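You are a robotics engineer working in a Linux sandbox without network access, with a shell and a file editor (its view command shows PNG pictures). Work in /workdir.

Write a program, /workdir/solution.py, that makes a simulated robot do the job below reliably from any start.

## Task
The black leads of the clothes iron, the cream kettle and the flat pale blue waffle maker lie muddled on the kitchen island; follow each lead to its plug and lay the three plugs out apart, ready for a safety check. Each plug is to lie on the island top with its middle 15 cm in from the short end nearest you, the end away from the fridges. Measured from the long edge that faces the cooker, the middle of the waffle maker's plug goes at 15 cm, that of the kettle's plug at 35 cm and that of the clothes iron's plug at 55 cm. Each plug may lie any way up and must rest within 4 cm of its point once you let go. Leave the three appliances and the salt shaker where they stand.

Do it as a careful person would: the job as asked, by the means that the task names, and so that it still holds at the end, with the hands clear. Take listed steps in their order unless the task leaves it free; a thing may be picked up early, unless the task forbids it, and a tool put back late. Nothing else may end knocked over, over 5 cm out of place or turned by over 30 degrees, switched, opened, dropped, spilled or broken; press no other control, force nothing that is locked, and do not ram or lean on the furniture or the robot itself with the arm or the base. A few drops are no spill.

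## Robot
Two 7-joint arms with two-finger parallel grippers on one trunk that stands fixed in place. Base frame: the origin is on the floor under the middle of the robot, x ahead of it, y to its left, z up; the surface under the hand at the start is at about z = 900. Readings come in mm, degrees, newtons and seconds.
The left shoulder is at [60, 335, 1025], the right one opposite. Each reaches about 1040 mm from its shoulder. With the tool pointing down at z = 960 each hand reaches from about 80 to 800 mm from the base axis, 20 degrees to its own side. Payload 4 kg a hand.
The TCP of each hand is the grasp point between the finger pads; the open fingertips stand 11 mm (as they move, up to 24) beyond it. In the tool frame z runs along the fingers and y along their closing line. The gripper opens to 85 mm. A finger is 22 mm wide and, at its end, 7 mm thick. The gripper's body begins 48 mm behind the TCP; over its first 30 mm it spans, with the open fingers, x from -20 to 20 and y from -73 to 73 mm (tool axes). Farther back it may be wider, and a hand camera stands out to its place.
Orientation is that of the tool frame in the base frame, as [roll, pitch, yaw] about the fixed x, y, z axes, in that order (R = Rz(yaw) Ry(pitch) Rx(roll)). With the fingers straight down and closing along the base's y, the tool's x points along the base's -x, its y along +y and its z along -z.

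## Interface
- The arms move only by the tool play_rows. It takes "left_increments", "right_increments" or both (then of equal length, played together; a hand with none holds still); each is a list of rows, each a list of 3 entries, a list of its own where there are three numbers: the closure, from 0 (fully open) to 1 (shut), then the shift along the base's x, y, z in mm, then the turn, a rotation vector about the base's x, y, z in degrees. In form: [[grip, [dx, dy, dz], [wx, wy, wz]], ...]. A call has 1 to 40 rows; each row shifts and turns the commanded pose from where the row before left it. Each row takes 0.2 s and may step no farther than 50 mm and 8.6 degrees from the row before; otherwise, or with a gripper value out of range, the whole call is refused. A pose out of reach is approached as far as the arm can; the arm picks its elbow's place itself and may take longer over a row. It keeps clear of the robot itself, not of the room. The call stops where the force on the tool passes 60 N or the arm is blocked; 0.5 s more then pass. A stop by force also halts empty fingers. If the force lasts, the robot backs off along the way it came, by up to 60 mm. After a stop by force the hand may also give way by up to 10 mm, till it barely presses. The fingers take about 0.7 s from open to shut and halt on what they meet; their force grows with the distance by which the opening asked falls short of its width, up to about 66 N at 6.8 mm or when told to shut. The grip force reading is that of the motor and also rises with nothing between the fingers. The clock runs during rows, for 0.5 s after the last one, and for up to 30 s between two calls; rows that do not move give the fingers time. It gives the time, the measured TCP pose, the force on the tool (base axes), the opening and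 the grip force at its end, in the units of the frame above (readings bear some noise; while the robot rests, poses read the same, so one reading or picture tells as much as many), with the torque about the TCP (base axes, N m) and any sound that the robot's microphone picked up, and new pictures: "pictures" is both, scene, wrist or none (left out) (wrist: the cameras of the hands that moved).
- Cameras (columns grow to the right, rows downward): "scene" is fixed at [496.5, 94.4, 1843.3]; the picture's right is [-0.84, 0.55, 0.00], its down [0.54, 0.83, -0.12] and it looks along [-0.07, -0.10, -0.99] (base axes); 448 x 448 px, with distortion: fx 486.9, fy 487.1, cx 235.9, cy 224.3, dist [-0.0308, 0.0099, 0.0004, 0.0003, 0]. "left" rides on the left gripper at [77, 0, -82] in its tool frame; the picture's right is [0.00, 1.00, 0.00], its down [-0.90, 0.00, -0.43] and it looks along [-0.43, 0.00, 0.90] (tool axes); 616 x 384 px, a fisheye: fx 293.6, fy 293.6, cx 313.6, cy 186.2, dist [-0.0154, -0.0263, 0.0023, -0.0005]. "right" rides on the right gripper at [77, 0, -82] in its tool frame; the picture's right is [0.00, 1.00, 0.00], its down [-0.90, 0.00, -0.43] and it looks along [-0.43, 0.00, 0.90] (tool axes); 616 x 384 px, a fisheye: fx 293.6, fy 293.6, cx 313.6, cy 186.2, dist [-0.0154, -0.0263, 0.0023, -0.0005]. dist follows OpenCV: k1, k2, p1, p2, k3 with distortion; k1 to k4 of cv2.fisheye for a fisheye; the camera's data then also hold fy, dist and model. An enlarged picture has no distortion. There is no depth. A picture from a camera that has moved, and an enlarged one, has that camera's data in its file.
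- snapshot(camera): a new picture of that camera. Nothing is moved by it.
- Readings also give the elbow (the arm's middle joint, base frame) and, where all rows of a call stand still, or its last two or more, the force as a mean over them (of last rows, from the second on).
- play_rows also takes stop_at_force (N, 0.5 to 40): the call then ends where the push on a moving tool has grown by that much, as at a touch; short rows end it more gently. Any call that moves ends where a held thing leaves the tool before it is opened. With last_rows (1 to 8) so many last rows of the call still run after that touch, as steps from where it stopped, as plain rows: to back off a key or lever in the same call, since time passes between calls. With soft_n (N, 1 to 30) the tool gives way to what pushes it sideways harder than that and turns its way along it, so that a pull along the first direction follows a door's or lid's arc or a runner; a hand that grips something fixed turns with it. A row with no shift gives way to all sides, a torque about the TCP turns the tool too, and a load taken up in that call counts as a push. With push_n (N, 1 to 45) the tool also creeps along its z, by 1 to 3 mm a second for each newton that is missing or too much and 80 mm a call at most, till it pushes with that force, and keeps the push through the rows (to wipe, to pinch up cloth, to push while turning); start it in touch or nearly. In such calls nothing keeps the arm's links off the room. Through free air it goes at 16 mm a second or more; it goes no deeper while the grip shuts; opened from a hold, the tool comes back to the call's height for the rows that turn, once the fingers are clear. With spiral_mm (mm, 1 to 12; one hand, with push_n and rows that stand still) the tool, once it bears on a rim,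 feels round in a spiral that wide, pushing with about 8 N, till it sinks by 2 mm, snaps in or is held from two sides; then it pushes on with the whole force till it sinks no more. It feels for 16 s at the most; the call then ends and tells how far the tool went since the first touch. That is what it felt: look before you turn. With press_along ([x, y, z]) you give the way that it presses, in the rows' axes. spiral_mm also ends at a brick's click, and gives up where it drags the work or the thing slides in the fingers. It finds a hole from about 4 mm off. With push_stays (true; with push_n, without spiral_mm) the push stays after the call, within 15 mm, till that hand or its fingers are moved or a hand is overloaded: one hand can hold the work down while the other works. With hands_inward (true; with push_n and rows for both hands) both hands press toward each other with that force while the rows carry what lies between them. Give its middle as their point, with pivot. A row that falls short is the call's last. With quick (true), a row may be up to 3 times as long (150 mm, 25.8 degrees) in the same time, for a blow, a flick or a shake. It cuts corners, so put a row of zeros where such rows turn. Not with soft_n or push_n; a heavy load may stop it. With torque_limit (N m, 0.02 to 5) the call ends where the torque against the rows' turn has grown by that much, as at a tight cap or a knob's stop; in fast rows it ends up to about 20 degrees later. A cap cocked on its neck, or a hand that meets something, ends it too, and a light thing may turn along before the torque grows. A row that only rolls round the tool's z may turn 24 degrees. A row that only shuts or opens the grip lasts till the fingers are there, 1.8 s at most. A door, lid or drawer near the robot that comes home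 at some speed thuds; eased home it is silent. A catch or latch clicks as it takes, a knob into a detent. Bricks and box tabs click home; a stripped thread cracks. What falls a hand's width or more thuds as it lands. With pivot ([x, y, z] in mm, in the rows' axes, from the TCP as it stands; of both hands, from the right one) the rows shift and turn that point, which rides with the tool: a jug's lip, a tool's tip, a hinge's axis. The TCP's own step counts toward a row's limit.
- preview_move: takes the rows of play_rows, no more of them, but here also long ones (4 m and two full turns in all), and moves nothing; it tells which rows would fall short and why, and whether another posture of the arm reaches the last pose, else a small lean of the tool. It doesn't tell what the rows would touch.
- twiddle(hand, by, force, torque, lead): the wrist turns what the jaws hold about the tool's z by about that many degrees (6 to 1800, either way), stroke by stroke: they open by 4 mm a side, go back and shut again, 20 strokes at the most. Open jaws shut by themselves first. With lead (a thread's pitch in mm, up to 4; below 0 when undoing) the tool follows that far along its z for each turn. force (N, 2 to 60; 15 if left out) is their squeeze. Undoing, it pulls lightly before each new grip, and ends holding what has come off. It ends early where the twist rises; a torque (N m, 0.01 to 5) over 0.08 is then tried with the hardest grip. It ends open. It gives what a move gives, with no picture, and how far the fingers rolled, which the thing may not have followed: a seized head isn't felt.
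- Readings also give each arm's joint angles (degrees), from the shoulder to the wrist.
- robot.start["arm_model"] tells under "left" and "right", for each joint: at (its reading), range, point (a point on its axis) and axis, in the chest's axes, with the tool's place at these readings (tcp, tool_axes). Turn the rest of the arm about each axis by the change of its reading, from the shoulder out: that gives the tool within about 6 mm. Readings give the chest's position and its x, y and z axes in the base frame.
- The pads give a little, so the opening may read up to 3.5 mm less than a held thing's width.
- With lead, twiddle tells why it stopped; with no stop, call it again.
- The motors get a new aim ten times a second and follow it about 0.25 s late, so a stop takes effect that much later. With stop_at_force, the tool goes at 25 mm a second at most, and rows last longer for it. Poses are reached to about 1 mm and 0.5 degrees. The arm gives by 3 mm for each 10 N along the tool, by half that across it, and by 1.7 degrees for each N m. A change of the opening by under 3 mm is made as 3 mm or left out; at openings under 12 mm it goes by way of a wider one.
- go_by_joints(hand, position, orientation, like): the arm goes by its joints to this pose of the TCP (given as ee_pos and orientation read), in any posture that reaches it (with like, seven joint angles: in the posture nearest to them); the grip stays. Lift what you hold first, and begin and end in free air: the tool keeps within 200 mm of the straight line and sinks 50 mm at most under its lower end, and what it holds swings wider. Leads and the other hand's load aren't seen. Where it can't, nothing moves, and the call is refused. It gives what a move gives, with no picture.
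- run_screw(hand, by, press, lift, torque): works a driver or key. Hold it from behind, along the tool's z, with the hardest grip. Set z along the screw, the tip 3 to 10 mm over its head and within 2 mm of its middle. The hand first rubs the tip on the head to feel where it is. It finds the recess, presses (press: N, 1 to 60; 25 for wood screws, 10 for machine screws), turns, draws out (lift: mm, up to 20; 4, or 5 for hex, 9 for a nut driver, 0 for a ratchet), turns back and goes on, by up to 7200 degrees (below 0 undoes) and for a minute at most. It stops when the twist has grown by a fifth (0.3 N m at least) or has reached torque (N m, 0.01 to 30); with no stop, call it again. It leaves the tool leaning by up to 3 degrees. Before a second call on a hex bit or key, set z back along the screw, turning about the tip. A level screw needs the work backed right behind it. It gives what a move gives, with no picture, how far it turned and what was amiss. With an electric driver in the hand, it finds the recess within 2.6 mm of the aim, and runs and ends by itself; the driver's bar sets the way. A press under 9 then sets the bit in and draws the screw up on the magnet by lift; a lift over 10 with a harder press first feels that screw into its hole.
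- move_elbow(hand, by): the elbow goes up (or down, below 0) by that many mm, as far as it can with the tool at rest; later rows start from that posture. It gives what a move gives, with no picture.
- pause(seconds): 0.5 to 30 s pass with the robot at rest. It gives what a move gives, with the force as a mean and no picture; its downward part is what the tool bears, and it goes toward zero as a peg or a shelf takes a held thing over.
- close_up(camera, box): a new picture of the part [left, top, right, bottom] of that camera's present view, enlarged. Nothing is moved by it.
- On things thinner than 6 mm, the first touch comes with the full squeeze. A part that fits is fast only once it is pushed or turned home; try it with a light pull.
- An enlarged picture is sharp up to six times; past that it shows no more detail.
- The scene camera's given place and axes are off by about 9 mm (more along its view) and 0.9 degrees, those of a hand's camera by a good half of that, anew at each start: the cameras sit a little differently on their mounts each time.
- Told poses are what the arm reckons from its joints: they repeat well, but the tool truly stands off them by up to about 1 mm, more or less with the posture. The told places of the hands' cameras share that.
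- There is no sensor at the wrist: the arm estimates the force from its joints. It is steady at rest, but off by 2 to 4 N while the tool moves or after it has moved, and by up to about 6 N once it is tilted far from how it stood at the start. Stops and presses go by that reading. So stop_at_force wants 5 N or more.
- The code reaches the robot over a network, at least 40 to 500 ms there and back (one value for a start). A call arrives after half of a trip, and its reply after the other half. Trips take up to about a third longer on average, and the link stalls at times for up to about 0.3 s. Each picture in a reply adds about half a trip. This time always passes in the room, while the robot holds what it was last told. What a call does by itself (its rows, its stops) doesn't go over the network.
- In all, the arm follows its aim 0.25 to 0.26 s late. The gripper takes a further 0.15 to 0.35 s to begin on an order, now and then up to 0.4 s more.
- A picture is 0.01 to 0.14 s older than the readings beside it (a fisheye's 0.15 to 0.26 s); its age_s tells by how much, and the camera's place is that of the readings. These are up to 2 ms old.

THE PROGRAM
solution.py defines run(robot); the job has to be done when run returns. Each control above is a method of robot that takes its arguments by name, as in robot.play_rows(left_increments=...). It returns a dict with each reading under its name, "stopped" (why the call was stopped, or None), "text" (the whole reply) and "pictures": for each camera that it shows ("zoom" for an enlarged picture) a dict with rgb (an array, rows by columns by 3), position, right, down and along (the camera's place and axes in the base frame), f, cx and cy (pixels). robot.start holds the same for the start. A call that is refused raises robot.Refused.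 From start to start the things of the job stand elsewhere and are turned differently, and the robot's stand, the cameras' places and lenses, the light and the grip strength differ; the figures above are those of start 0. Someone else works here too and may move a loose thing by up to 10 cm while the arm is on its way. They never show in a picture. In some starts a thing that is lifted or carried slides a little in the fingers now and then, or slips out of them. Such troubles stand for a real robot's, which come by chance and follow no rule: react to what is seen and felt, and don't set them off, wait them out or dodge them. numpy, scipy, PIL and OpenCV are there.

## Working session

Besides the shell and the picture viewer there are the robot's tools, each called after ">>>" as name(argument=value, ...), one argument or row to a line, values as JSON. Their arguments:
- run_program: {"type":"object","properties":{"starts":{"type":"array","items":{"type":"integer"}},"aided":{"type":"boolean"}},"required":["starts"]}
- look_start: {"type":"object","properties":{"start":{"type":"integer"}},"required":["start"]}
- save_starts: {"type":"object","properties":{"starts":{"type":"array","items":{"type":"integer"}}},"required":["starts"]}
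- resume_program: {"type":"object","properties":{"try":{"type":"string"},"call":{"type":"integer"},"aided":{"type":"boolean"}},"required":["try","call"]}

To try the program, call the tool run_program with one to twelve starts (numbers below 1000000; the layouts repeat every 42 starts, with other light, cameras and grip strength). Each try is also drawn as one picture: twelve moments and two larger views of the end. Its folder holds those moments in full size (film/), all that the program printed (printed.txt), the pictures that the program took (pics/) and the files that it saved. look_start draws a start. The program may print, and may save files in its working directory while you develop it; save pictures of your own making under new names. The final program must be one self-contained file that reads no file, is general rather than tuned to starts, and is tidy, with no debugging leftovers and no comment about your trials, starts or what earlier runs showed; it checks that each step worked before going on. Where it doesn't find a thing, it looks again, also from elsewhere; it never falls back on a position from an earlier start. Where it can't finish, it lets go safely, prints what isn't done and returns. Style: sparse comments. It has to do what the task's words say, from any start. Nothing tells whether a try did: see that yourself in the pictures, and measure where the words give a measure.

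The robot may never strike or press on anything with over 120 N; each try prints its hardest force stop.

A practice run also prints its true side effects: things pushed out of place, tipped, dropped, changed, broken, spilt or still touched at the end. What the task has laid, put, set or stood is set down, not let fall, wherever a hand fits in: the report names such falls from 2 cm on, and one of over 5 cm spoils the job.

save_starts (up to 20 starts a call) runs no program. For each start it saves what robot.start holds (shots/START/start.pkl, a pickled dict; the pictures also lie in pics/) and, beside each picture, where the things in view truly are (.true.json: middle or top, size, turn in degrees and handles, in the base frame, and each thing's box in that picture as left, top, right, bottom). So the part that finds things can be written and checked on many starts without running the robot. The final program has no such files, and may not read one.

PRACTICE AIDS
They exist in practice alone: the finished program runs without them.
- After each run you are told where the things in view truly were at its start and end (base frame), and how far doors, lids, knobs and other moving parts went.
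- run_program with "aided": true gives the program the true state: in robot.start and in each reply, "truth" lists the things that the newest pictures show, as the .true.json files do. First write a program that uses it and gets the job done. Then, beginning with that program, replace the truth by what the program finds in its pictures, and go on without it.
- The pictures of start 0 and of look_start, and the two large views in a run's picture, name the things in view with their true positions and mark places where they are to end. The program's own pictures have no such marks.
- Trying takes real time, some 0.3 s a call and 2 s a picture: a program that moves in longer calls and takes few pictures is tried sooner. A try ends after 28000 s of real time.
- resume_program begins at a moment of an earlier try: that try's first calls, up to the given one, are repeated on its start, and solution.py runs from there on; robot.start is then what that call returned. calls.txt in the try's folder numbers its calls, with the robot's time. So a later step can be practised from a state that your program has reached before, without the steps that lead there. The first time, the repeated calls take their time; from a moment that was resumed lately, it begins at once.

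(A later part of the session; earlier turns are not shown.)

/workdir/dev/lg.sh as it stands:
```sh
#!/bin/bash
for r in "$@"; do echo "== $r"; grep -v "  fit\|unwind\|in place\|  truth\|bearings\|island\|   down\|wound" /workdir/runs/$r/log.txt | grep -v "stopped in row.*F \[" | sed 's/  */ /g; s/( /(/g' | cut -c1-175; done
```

View /workdir/view/a.png

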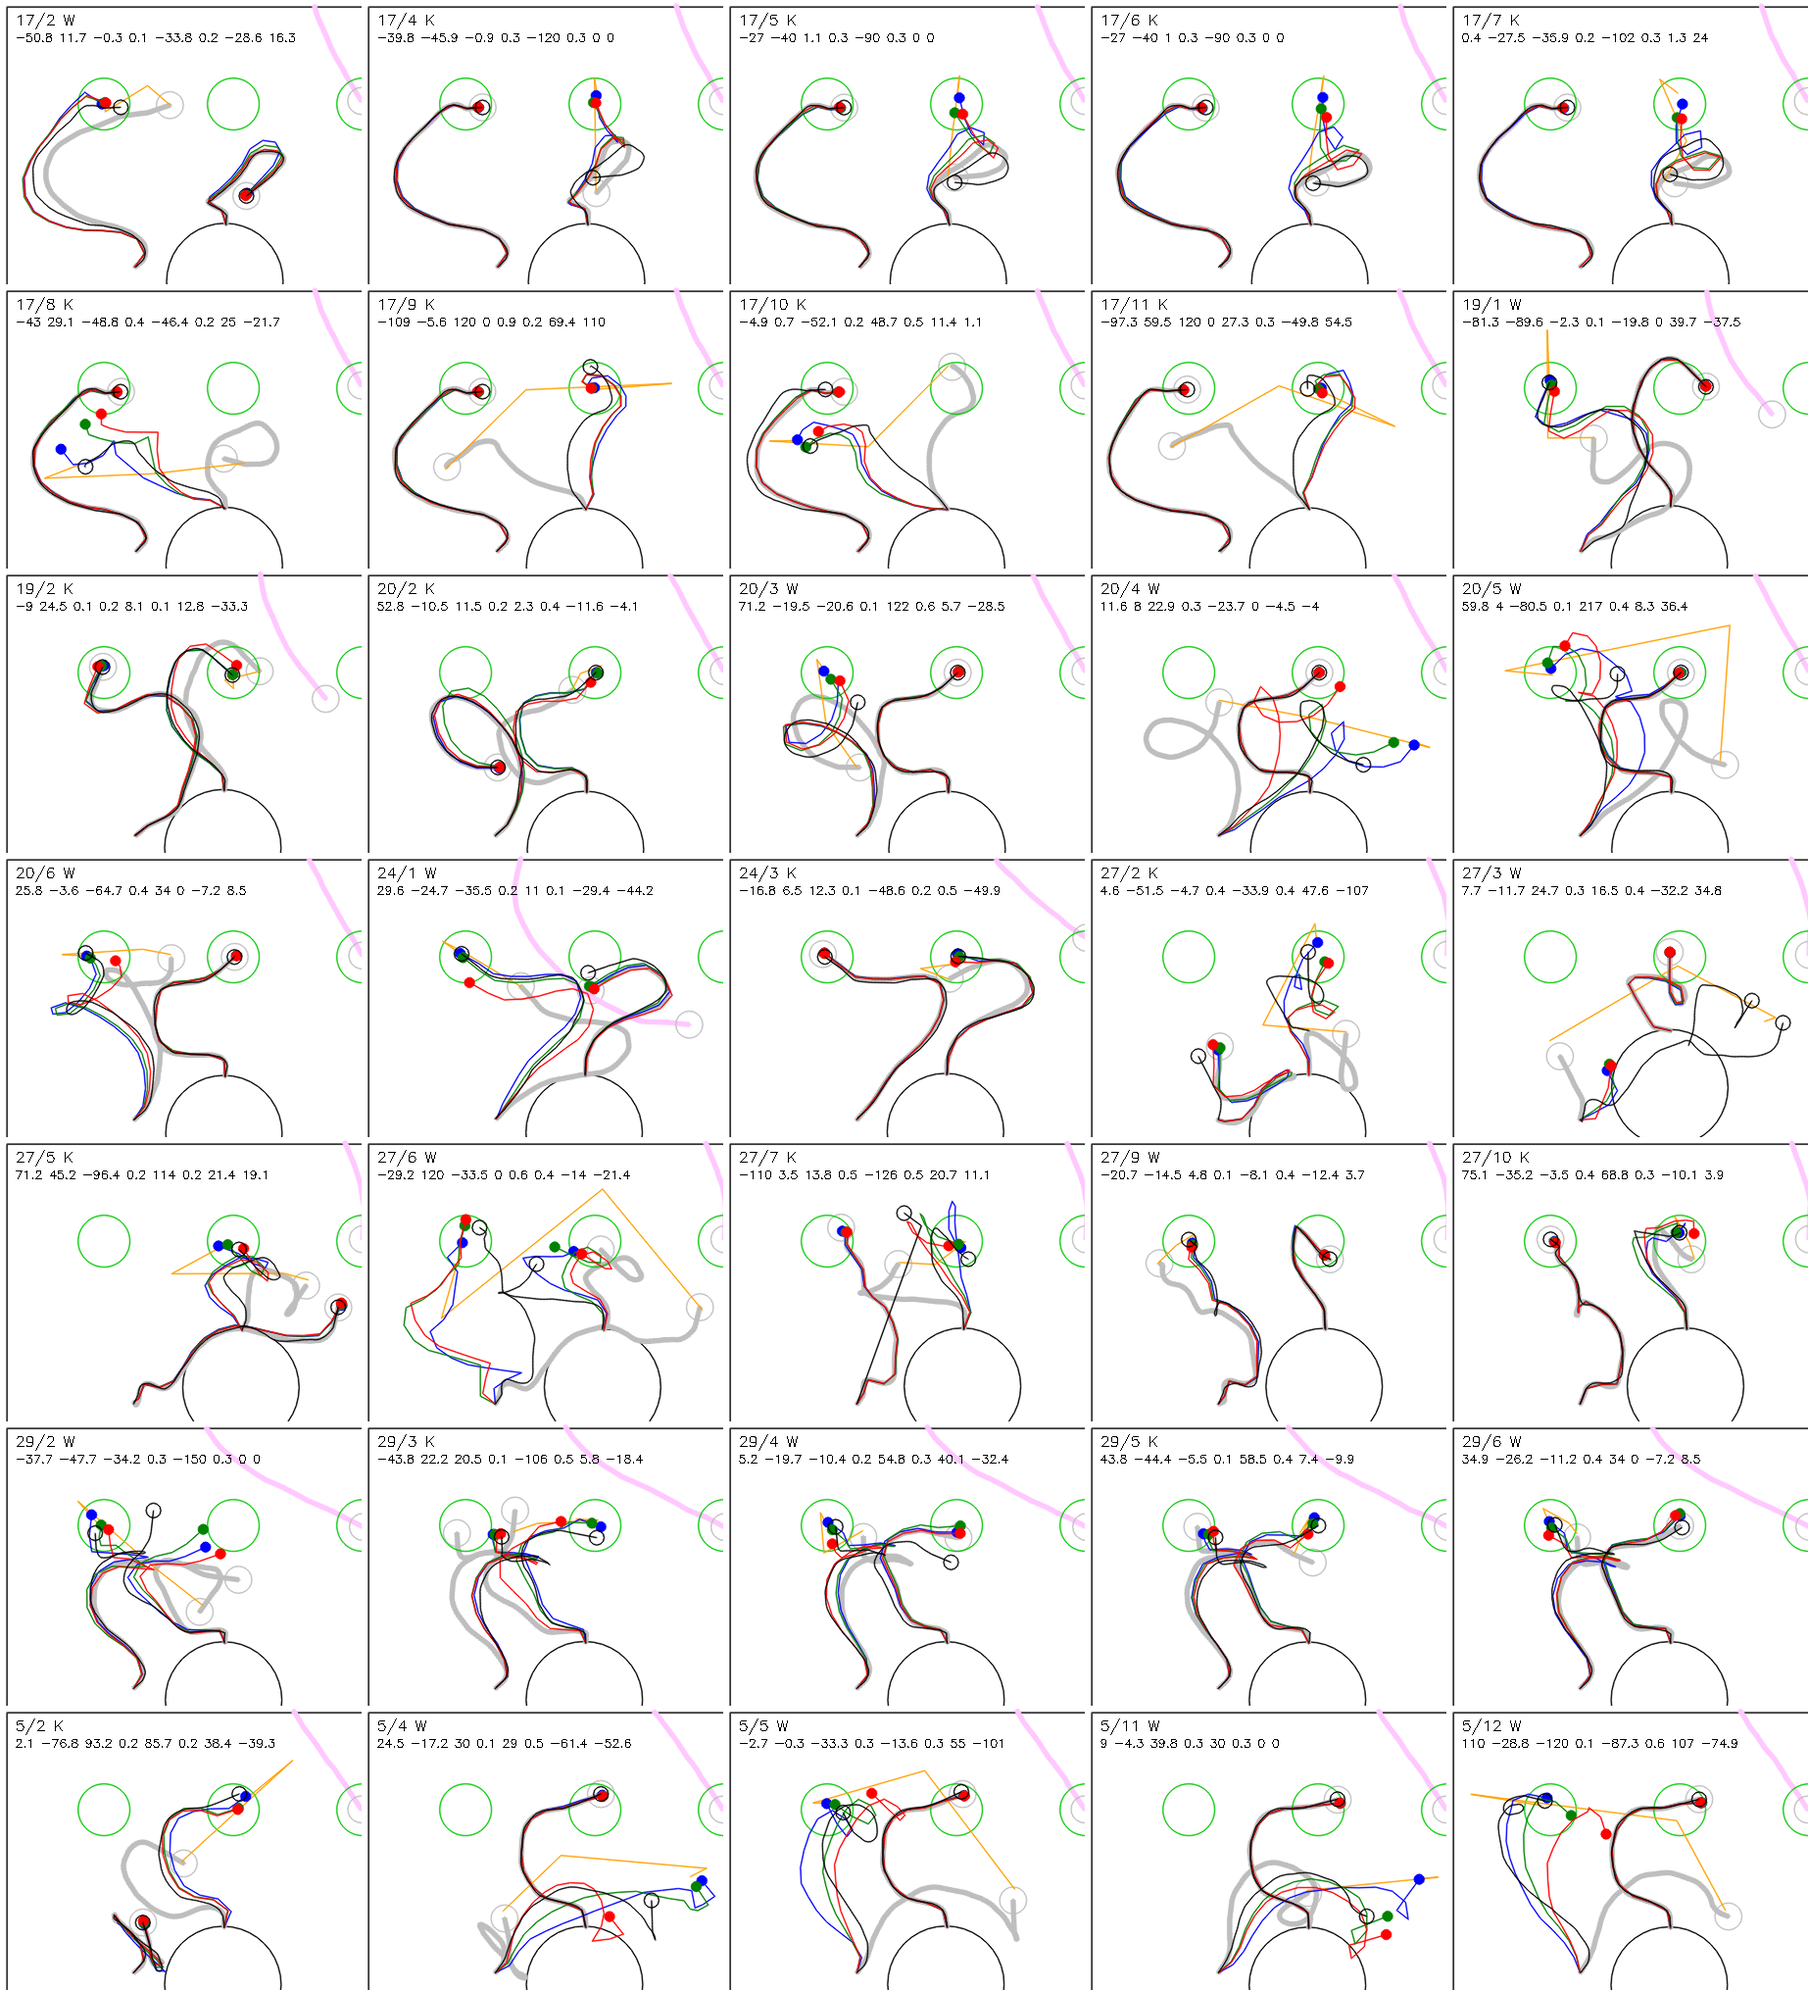

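```bash
cd /workdir/dev; ./lg.sh 015_start17 015_start5 | grep -v " over \| set z" | sed "s/ i([^)]*) y *[-0-9]* t *[0-9]*//; s/{.*//" | cut -c1-150
```

```text
== 015_start17
SURVEY 0 margin 164 | [153. 251.] m87 L450 e2 y0 t10/0 | [291. 369.] m3 L325 e0 y0 t6/7 | [204. 526.] m2 L200 e0 y0 t4/5 strays 302
MOVE I home score 111 effort [ 5. 26. 2.] way [203. 525. 150. 550.]
 cost 3 left [704. 97. 941. 165. -3. -10.] width 36 swing [0. 0. 0. 0.3 0. 0.3 0. 0. ] reb False
 grip 36.0 w(149, 250, 21) y 112 t 0 k(289, 367, 21) y -52 t 7 [101. 141. 57.] t70 
 peak w(149, 250, 21) y 112 t 0 k(289, 367, 21) y -52 t 7 [101. 141. 4.] t75 
 free w(149, 250, 21) y 112 t 0 k(289, 367, 21) y -52 t 7 [101. 141. 6.] t84 
SURVEY 1 margin 184 | [153. 251.] m106 L455 e3 y-1 t9/0 | [292. 369.] m3 L325 e0 y1 t6/7 | [146. 549.] m3 L140 e1 y1 t8/10 strays 322
MOVE W home score 100 effort [ 5. 25. 0.] way [152. 252. 150. 150.]
 cost 88 left [476. -61. 939. 245. -2. -5.] width 36 swing [-50.8 11.7 -0.3 0.1 -33.8 0.2 -28.6 16.3] reb [-1. -3. 1.]
 grip 38.0 w(149, 249, 22) y 110 t 0 k(289, 367, 21) y -52 t 7 [100. 141. 6.] t152 
 peak w(164, 149, 51) y 25 t 8 k(289, 367, 21) y -52 t 7 [ 14. 141. 6.] t160 
 free w(154, 169, 17) y 91 t 39 k(289, 367, 21) y -52 t 7 [ 20. 141. 6.] t172 
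SURVEY 2 margin 183 | [156. 170.] m15 L450 e1 y2 t40/39 | [292. 369.] m3 L325 e0 y0 t8/7 | [147. 549.] m5 L140 e1 y1 t8/10 strays 318
MOVE K home score 38 effort [ 0. 24. 0.] way [292. 370. 150. 350.]
 cost 127 right [663. -47. 952. -96. 10. -1.] width 11 swing [ -18.1 -45.9 -12.8 0.2 -149.8 0.5 -50.5 -47.3] reb [10. 11. 24.]
 grip 0.0 w(154, 169, 17) y 91 t 39 k(287, 346, 19) y -49 t 28 [ 20. 138. 6.] t250 
 free w(154, 169, 17) y 91 t 39 k(287, 348, 19) y -44 t 28 [ 20. 138. 6.] t257 
 FAILED take
SURVEY 3 margin 193 | [155. 170.] m16 L450 e1 y0 t41/39 | [290. 350.] m2 L325 e0 y2 t20/28 | [146. 549.] m4 L140 e1 y1 t8/10 strays 262
MOVE K home score 47 effort [ 3. 33. 1.] way [288. 352. 150. 350.]
 cost 90 left [641. -84. 943. 275. -9. -13.] width 36 swing [ -39.8 -45.9 -0.9 0.3 -120. 0.3 0. 0. ] reb [2. 8. 1.]
 grip 37.2 w(154, 169, 17) y 91 t 39 k(290, 348, 20) y -40 t 30 [ 20. 141. 6.] t328 
 peak w(154, 169, 17) y 91 t 39 k(209, 346, 37) y-101 t 17 [20. 59. 6.] t334 
 free w(154, 169, 17) y 91 t 39 k(261, 340, 19) y -84 t 28 [ 20. 112. 6.] t344 
 FAILED carry
SURVEY 4 margin 179 | [155. 170.] m14 L450 e1 y-3 t43/39 | [265. 342.] m7 L325 e1 y0 t32/28 | [147. 549.] m4 L140 e0 y0 t9/10 strays 355
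MOVE K home score 39 effort [ 1. 26. 0.] way [264. 347. 150. 350.]
 cost 83 left [616. -80. 941. 230. 9. -20.] width 36 swing [-27. -40. 1.1 0.3 -90. 0.3 0. 0. ] reb [21. 19. 2.]
 grip 36.0 w(154, 169, 17) y 91 t 39 k(264, 341, 20) y -86 t 31 [ 20. 115. 6.] t414 
 peak w(154, 169, 17) y 91 t 39 k(241, 343, 47) y-101 t 33 [20. 91. 6.] t417 
 free w(154, 169, 17) y 91 t 39 k(267, 341, 19) y -90 t 28 [ 20. 118. 6.] t428 
 FAILED carry
SURVEY 5 margin 181 | [155. 170.] m11 L450 e1 y0 t42/39 | [272. 342.] m7 L325 e2 y-2 t34/28 | [147. 549.] m4 L140 e0 y0 t8/10 strays 160
MOVE K home score 66 effort [ 3. 52. 4.] way [271. 347. 150. 350.]
 cost 128 left [617. -83. 956. 223. -8. -8.] width 36 swing [-27. -40. 1. 0.3 -90. 0.3 0. 0. ] reb [-6. 17. 2.]
 grip 38.4 w(154, 169, 17) y 91 t 39 k(269, 341, 19) y -91 t 29 [ 20. 120. 6.] t498 
 peak w(154, 169, 17) y 91 t 39 k(234, 346, 49) y-114 t 27 [20. 84. 6.] t502 
 free w(154, 169, 17) y 91 t 39 k(268, 336, 19) y -93 t 28 [ 20. 119. 6.] t512 
 FAILED carry
SURVEY 6 margin 175 | [155. 170.] m13 L455 e1 y1 t41/39 | [273. 337.] m8 L325 e2 y-1 t33/28 | [147. 549.] m3 L140 e0 y0 t8/10 strays 409
MOVE K home score 81 effort [ 0. 67. 0.] way [273. 342. 150. 350.]
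 cost 144 left [612. -93. 943. 221. 17. -25.] width 36 swing [ 0.4 -27.5 -35.9 0.2 -102. 0.3 1.3 24. ] reb [-2. 19. 9.]
 grip 36.8 w(154, 169, 17) y 91 t 39 k(269, 336, 19) y -93 t 28 [ 20. 120. 6.] t598 
 peak w(154, 169, 17) y 91 t 39 k(242, 349, 40) y-111 t 44 [20. 93. 6.] t602 
 free w(154, 169, 17) y 91 t 39 k(264, 331, 18) y-104 t 70 [ 20. 116. 6.] t612 
 FAILED carry
SURVEY 7 margin 175 | [155. 170.] m11 L450 e1 y1 t40/39 | [259. 335.] m28 L320 e7 y12 t76/70 | [147. 548.] m4 L140 e0 y0 t8/10 strays 237
MOVE K ASIDE score 90 effort [ 0. 24. 1.] way [259. 335. 231. 114.]
 cost 141 left [639. -60. 931. 209. -7. -4.] width 11 swing [-43. 29.1 -48.8 0.4 -46.4 0.2 25. -21.7] reb [-43. -34. 31.]
 grip 10.0 w(154, 169, 17) y 91 t 39 k(265, 330, 18) y-106 t 70 [ 20. 117. 6.] t686 
 peak w(154, 169, 17) y 91 t 39 k(263, 57, 52) y 133 t 67 [ 20. 314. 6.] t701 
 free w(154, 169, 17) y 91 t 39 k(275, 115, 20) y 145 t 90 [ 20. 266. 6.] t714 
SURVEY 8 margin 187 | [155. 169.] m18 L450 e1 y0 t44/39 | [271. 121.] m41 L330 e6 y179 t89/90 | [146. 549.] m3 L140 e1 y1 t8/10 strays 272
MOVE K home score 31 effort [3. 7. 1.] way [271. 121. 80. 136. 150. 350.]
 cost 76 right [ 471. -243. 929. -80. 30. 4.] width 36 swing [-108.6 -5.6 120. 0. 0.9 0.2 69.4 110. ] reb [ 44. 7. -10.]
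 grip 36.0 w(154, 169, 17) y 91 t 39 k(277, 116, 21) y 145 t 90 [ 20. 265. 6.] t788 
 peak w(154, 169, 17) y 91 t 39 k(137, 462, 53) y 38 t108 [ 20. 113. 6.] t809 
 free w(154, 169, 17) y 91 t 39 k(112, 332, 20) y 74 t 90 [20. 41. 6.] t826 
SURVEY 9 margin 186 | [155. 170.] m10 L450 e1 y1 t39/39 | [117. 343.] m34 L325 e9 y177 t87/90 | [146. 549.] m2 L140 e1 y0 t8/10 strays 304
MOVE K ASIDE score 65 effort [2. 5. 0.] way [117. 343. 231. 214. 233. 113.]
 cost 83 left [511. 25. 928. 207. 16. -37.] width 36 swing [ -4.9 0.7 -52.1 0.2 48.7 0.5 11.4 1.1] reb [ 7. -14. 25.]
 grip 36.0 w(154, 169, 17) y 91 t 39 k(113, 331, 21) y 72 t 90 [20. 41. 6.] t900 
 peak w(151, 144, 19) y 88 t 30 k(233, 51, 60) y 116 t138 [ 6. 310. 6.] t916 
 free w(150, 143, 19) y 95 t 26 k(243, 116, 22) y 133 t 96 [ 7. 251. 6.] t929 
SURVEY 10 margin 194 | [152. 144.] m5 L450 e1 y0 t24/26 | [239. 124.] m40 L325 e7 y-175 t81/96 | [146. 549.] m3 L140 e1 y0 t7/10 strays 385
MOVE K home score 80 effort [2. 7. 0.] way [239. 124. 150. 350.]
 cost 63 right [ 449. -217. 931. -87. 20. -0.] width 36 swing [-97.3 59.5 120. 0. 27.3 0.3 -49.8 54.5] reb [ 4. 11. -5.]
 grip 36.4 w(150, 143, 19) y 95 t 26 k(243, 119, 22) y 136 t 95 [ 7. 249. 6.] t1005 
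 peak w(150, 143, 19) y 95 t 26 k(205, 464, 56) y 67 t105 [ 7. 127. 6.] t1025 
 free w(150, 143, 19) y 95 t 26 k(149, 322, 26) y 92 t 90 [ 7. 27. 6.] t1040 
SURVEY 11 margin 175 | [153. 144.] m5 L455 e1 y0 t25/26 | [151. 334.] m37 L325 e9 y0 t88/90 | [149. 548.] m13 L140 e1 y-1 t13/10 strays 336
FINAL w(150, 143, 19) y 95 t 26 k(149, 322, 26) y 92 t 90 [ 7. 27. 6.] t1082 
== 015_start5
SURVEY 0 margin 143 | [324. 210.] m3 L445 e0 y-2 t1/4 | [233. 274.] m3 L325 e0 y-1 t2/2 | [236. 401.] m4 L245 e0 y0 t4/6 strays 685
MOVE I home score 134 effort [48. 2. 2.] way [235. 401. 150. 550.]
 cost 3 left [715. 58. 939. 165. -1. -10.] width 36 swing [0. 0. 0. 0.3 0. 0.3 0. 0. ] reb False
 grip 36.0 w(322, 211, 21) y-163 t 4 k(232, 277, 21) y 60 t 2 [183. 110. 168.] t68 
 peak w(322, 211, 21) y-163 t 4 k(232, 277, 21) y 60 t 2 [183. 110. 7.] t78 
 free w(322, 211, 21) y-163 t 4 k(232, 277, 21) y 60 t 2 [183. 110. 5.] t86 
SURVEY 1 margin 157 | [324. 211.] m2 L435 e0 y0 t3/4 | [233. 273.] m3 L320 e1 y-1 t2/2 | [150. 549.] m4 L160 e2 y0 t7/7 strays 678
MOVE K home score 95 effort [43. 0. 4.] way [233. 273. 150. 350.]
 cost 113 left [622. -30. 939. 194. -0. -10.] width 36 swing [ 2.1 -76.8 93.2 0.2 85.7 0.2 38.4 -39.3] reb [-27. 11. -12.]
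 grip 36.0 w(322, 211, 21) y-163 t 4 k(232, 277, 22) y 59 t 4 [183. 110. 5.] t148 
 peak w(322, 211, 21) y-163 t 4 k(73, 450, 52) y 146 t 3 [183. 126. 5.] t161 
 free w(322, 211, 21) y-163 t 4 k(128, 367, 24) y 110 t 27 [183. 27. 5.] t173 
SURVEY 2 margin 167 | [323. 210.] m3 L435 e0 y0 t7/4 | [129. 362.] m4 L320 e1 y0 t27/27 | [150. 549.] m4 L160 e2 y0 t7/7 strays 596
MOVE W home score 131 effort [57. 4. 2.] way [325. 210. 150. 150.]
 cost 144 right [ 663. -147. 946. -30. -22. -22.] width 11 swing [ 9.2 -31.1 -22. 0.2 9.4 0.4 -16.5 -58.2] reb [-20. 28. 28.]
 free w(314, 210, 19) y-167 t 31 k(128, 367, 24) y 110 t 27 [176. 27. 5.] t237 
 FAILED take
SURVEY 3 margin 175 | [314. 209.] m17 L445 e1 y-1 t27/26 | [129. 362.] m6 L320 e1 y0 t26/27 | [151. 549.] m4 L160 e2 y0 t8/7 strays 439
MOVE W ASIDE score 77 effort [12. 4. 2.] way [318. 210. 261. 499.]
 cost 136 left [ 628. -128. 939. 146. -16. -25.] width 36 swing [ 24.5 -17.2 30. 0.1 29. 0.5 -61.4 -52.6] reb [ 3. 26. -29.]
 grip 36.0 w(312, 211, 20) y-168 t 26 k(128, 367, 24) y 110 t 27 [174. 27. 5.] t303 
 peak w(246, 532, 51) y-115 t 27 k(128, 367, 24) y 110 t 27 [394. 27. 5.] t320 
 free w(284, 452, 20) y-161 t 43 k(128, 367, 24) y 110 t 27 [331. 27. 5.] t332 
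SURVEY 4 margin 182 | [286. 432.] m18 L440 e1 y1 t46/44 | [129. 362.] m5 L315 e1 y0 t27/27 | [150. 549.] m3 L160 e1 y0 t8/7 strays 299
MOVE W home score 42 effort [13. 4. 5.] way [290. 438. 49. 397. 150. 150.]
 cost 99 left [771. 58. 942. 162. -34. -8.] width 36 swing [ -2.7 -0.3 -33.3 0.3 -13.6 0.3 55. -101.4] reb [ 37. -14. 35.]
 grip 36.0 w(288, 435, 21) y-159 t 45 k(128, 367, 24) y 110 t 27 [317. 27. 5.] t392 
 peak w(148, 122, 52) y-175 t 45 k(126, 365, 23) y 112 t 34 [27. 28. 5.] t412 
 free w(156, 169, 18) y-125 t 90 k(126, 365, 23) y 112 t 34 [20. 28. 5.] t421 
SURVEY 5 margin 183 | [154. 175.] m30 L450 e10 y-15 t88/90 | [127. 361.] m6 L320 e0 y-1 t33/34 | [150. 549.] m4 L160 e2 y0 t7/7 strays 351
MOVE W home score 120 effort [33. 7. 5.] way [154. 175. 150. 150.]
 cost 70 left [530. -51. 934. 163. -8. 2.] width 11 swing [-12.1 31.9 -73.3 0.1 -16. 0.5 43.6 -6. ] reb [23. -2. 1.]
 grip 4.1 w(155, 170, 18) y-174 t 90 k(126, 365, 23) y 112 t 34 [21. 28. 5.] t493 
 free w(154, 223, 18) y-163 t 90 k(127, 365, 24) y 112 t 31 [73. 28. 5.] t499 
 FAILED take
SURVEY 6 margin 125 | [156. 229.] m37 L450 e9 y-30 t89/90 | [128. 361.] m9 L325 e1 y0 t28/31 | [150. 549.] m3 L160 e2 y0 t8/7 strays 188
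MOVE W home score 110 effort [37. 4. 6.] way [156. 229. 150. 150.]
 cost 80 left [563. -28. 938. 134. -6. 6.] width 11 swing [ -9.9 37.4 -82.1 0.2 23.8 0.3 22.5 16.5] reb [ 1. -0. 11.]
 grip 4.8 w(154, 225, 18) y-171 t 90 k(127, 366, 24) y 114 t 29 [76. 28. 5.] t563 
 free w(178, 259, 31) y-158 t 58 k(130, 383, 24) y 107 t 27 [113. 39. 5.] t568 
 FAILED take
SURVEY 7 margin 174 | [209. 310.] m34 L450 e9 y-154 t89/90 | [139. 382.] m6 L320 e1 y-1 t31/34 | [151. 549.] m7 L160 e2 y0 t7/7 strays 268
MOVE W ASIDE score 97 effort [31. 7. 2.] way [209. 310. 260. 504.]
 cost 177 left [641. -19. 934. 290. 6. -15.] width 11 swing [ 25.9 -55.9 94.7 0.3 -48.7 0.3 5.4 28.9] reb [-43. 42. -27.]
 grip 4.3 w(205, 309, 18) y-124 t 90 k(139, 387, 23) y 103 t 34 [169. 39. 5.] t636 
 free w(257, 313, 18) y -27 t 90 k(139, 387, 23) y 102 t 34 [196. 39. 5.] t642 
 FAILED take
SURVEY 8 margin 146 | [265. 316.] m43 L450 e8 y-132 t89/90 | [140. 382.] m15 L320 e2 y0 t38/34 | [150. 549.] m4 L160 e1 y0 t8/7 strays 518
MOVE W ASIDE score 124 effort [52. 15. 5.] way [265. 316. 261. 501.]
 cost 199 left [671. -51. 937. 270. -10. -16.] width 11 swing [ 0. -0.9 40. 0.3 0. 0.3 0. 0. ] reb [-47. 51. -63.]
 grip 4.3 w(258, 318, 18) y 174 t 90 k(139, 387, 23) y 102 t 35 [200. 39. 5.] t707 
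 free w(222, 328, 18) y 143 t 86 k(139, 387, 23) y 102 t 35 [193. 39. 5.] t713 
 FAILED take
SURVEY 9 margin 149 | [226. 334.] m38 L445 e8 y-37 t89/90 | [139. 383.] m6 L320 e0 y0 t34/35 | [150. 549.] m3 L155 e2 y0 t7/7 strays 310
MOVE W ASIDE score 110 effort [42. 7. 5.] way [226. 334. 259. 499.]
 cost 188 left [662. -17. 938. 281. 3. -16.] width 11 swing [ -5. -24.2 111.1 0.1 -64.6 0. -0.4 -27.2] reb [-39. 25. -41.]
 grip 4.8 w(221, 333, 18) y 147 t 90 k(139, 387, 23) y 102 t 35 [197. 39. 5.] t782 
 free w(270, 333, 19) y 113 t 77 k(139, 387, 23) y 102 t 35 [219. 39. 5.] t788 
 FAILED take
SURVEY 10 margin 156 | [279. 334.] m68 L445 e9 y0 t76/77 | [139. 383.] m7 L325 e1 y0 t35/35 | [151. 549.] m6 L160 e2 y0 t8/7 strays 223
MOVE W ASIDE score 122 effort [51. 8. 5.] way [279. 334. 261. 499.]
 cost 208 left [696. -18. 936. 69. -42. -0.] width 23 swing [ 9. -4.3 39.8 0.3 30. 0.3 0. 0. ] reb [-53. 51. -41.]
 grip 43.9 w(274, 340, 20) y 85 t 82 k(138, 387, 23) y 102 t 36 [227. 39. 5.] t858 
 peak w(255, 540, 56) y 125 t 82 k(138, 387, 23) y 102 t 36 [404. 39. 5.] t869 
 free w(306, 428, 18) y-165 t 90 k(138, 387, 23) y 102 t 36 [319. 39. 5.] t878 
SURVEY 11 margin 113 | [315. 425.] m32 L355 e9 y-168 t74/90 | [139. 382.] m10 L320 e1 y0 t37/36 | [150. 549.] m4 L160 e2 y0 t7/7 strays 383
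MOVE W home score 71 effort [46. 12. 2.] way [315. 425. 61. 424. 150. 150.]
 cost 243 left [780. 21. 943. 247. -19. -18.] width 23 swing [ 110. -28.8 -120. 0.1 -87.3 0.6 107.2 -74.9] reb [-22. 25. 52.]
 grip 44.4 w(308, 428, 18) y 101 t 90 k(138, 387, 23) y 102 t 36 [321. 39. 5.] t955 
 peak w(115, 34, 55) y -69 t116 k(138, 387, 23) y 103 t 35 [120. 39. 5.] t978 
 free w(126, 147, 27) y-104 t124 k(138, 387, 23) y 103 t 35 [24. 39. 5.] t991 
SURVEY 12 margin 177 | [137. 142.] m20 L460 e7 y-173 t56/124 | [139. 382.] m10 L320 e1 y-1 t36/35 | [150. 549.] m3 L155 e1 y0 t7/7 strays 316
FINAL w(126, 147, 27) y-104 t124 k(138, 387, 23) y 103 t 35 [24. 39. 5.] t1021 
```

```bash
cd /workdir/runs; grep -h "stopped" 015_start*/log.txt | cut -c1-200; grep -n "play_rows" 015_start27/calls.txt | sed -n 30,50p | cut -c1-260; ls 015_start27 015_start27/film
```

```text
   stopped stopped in row 9 (left hand): F [[-2.1, -1.3, 2.8]]
   stopped stopped in row 8 (left hand): F [[-1.3, -0.4, 1.9]]
   stopped stopped in row 27 (left hand): F [[2.5, -4.4, -2.9]]
   stopped stopped in row 7 (left hand): F [[-1.0, -1.2, 2.3]]
   stopped stopped in row 14 (left hand): F [[0.4, -3.7, -2.3]]
   stopped stopped in row 9 (left hand): F [[-2.0, -1.0, 2.6]]
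   stopped stopped in row 17 (left hand): F [[1.7, -3.4, -0.9]]
   stopped stopped in row 9 (left hand): F [[0.0, -1.4, 3.0]]
   stopped stopped in row 17 (left hand): F [[-0.3, -3.3, -1.5]]
   stopped stopped in row 6 (left hand): F [[-3.4, -1.5, 2.4]]
   stopped stopped in row 9 (left hand): F [[-0.7, -2.1, 1.0]]
   stopped stopped in row 8 (right hand): F [[-2.3, -0.4, 1.5]]
   stopped stopped in row 8 (right hand): F [[-2.2, -0.4, 0.6]]
   stopped stopped in row 8 (right hand): F [[0.1, 0.0, 2.8]]
   stopped stopped in row 9 (left hand): F [[-0.1, 1.8, 0.6]]
   stopped stopped in row 9 (left hand): F [[0.1, 1.2, 1.2]]
   stopped stopped in row 9 (left hand): F [[-0.6, 2.0, 1.4]]
   stopped stopped in row 9 (right hand): F [[0.4, 0.8, -0.3]]
   stopped stopped in row 9 (right hand): F [[0.4, 0.7, 0.1]]
   stopped stopped in row 8 (left hand): F [[0.7, 1.7, 1.8]]
   stopped stopped in row 8 (left hand): F [[-0.3, 1.4, 3.8]]
   stopped stopped in row 8 (right hand): F [[-1.1, 1.2, 1.9]]
   stopped stopped in row 8 (left hand): F [[1.3, 0.4, 1.8]]
   stopped stopped in row 9 (left hand): F [[0.1, -1.0, 1.8]]
   stopped stopped in row 4 (left hand): F [[0.3, 0.5, 1.9]]
   stopped stopped in row 9 (left hand): F [[0.8, 1.3, 4.5]]
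   stopped stopped in row 8 (right hand): F [[0.7, -0.8, 0.6]]
   stopped stopped in row 9 (right hand): F [[-2.2, -0.3, 1.0]]
   stopped stopped in row 8 (left hand): F [[1.4, 1.3, 3.5]]
   stopped stopped in row 9 (left hand): F [[3.0, 2.5, 3.4]]
   stopped stopped in row 7 (left hand): F [[0.7, 0.9, 2.4]]
   stopped stopped in row 9 (right hand): F [[1.0, -1.2, 0.2]]
   stopped stopped in row 10 (left hand): F [[1.4, 1.7, 4.6]]
   stopped stopped in row 10 (left hand): F [[4.4, 2.0, 3.4]]
   stopped stopped in row 8 (left hand): F [[-1.8, 3.1, 3.0]]
   stopped stopped in row 7 (right hand): F [[-1.6, -1.4, 2.9]]
   stopped stopped in row 8 (right hand): F [[-0.9, -2.8, 3.0]]
   stopped stopped in row 7 (left hand): F [[1.1, 1.8, -0.1]]
   stopped stopped in row 8 (right hand): F [[-0.1, -1.0, 3.9]]
   stopped stopped in row 9 (left hand): F [[0.2, -0.5, -1.8]]
   stopped stopped in row 9 (left hand): F [[-0.1, -0.4, -1.4]]
   stopped stopped in row 9 (left hand): F [[-0.5, -1.9, -0.4]]
   stopped stopped in row 8 (left hand): F [[-0.4, -0.1, 1.3]]
   stopped stopped in row 8 (left hand): F [[0.8, -1.1, -0.6]]
32:32 103.1 s play_rows
33:33 106.6 s play_rows
36:36 133.4 s play_rows
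37:37 135.2 s play_rows
38:38 136.1 s play_rows
39:39 138.7 s play_rows
40:40 140.3 s play_rows
41:41 148.9 s play_rows
42:42 155.3 s play_rows
43:43 157.3 s play_rows
44:44 159.6 s play_rows
45:45 161.2 s play_rows
46:46 162.4 s play_rows
47:47 163.8 s play_rows
48:48 165.2 s play_rows
49:49 168.2 s play_rows
50:50 170.8 s play_rows
51:51 173.9 s play_rows
52:52 176.4 s play_rows
53:53 179.6 s play_rows
54:54 182.4 s play_rows
015_start27:
calls.txt
film
film.png
log.txt
pics
printed.txt
s0.pkl
s1.pkl
s10.pkl
s2.pkl
s3.pkl
s4.pkl
s5.pkl
s6.pkl
s7.pkl
s8.pkl
s9.pkl
solution.py

015_start27/film:
00_0s.png
01_26s.png
02_72s.png
03_95s.png
04_149s.png
05_192s.png
06_264s.png
07_347s.png
08_467s.png
09_617s.png
10_764s.png
11_934s.png
```

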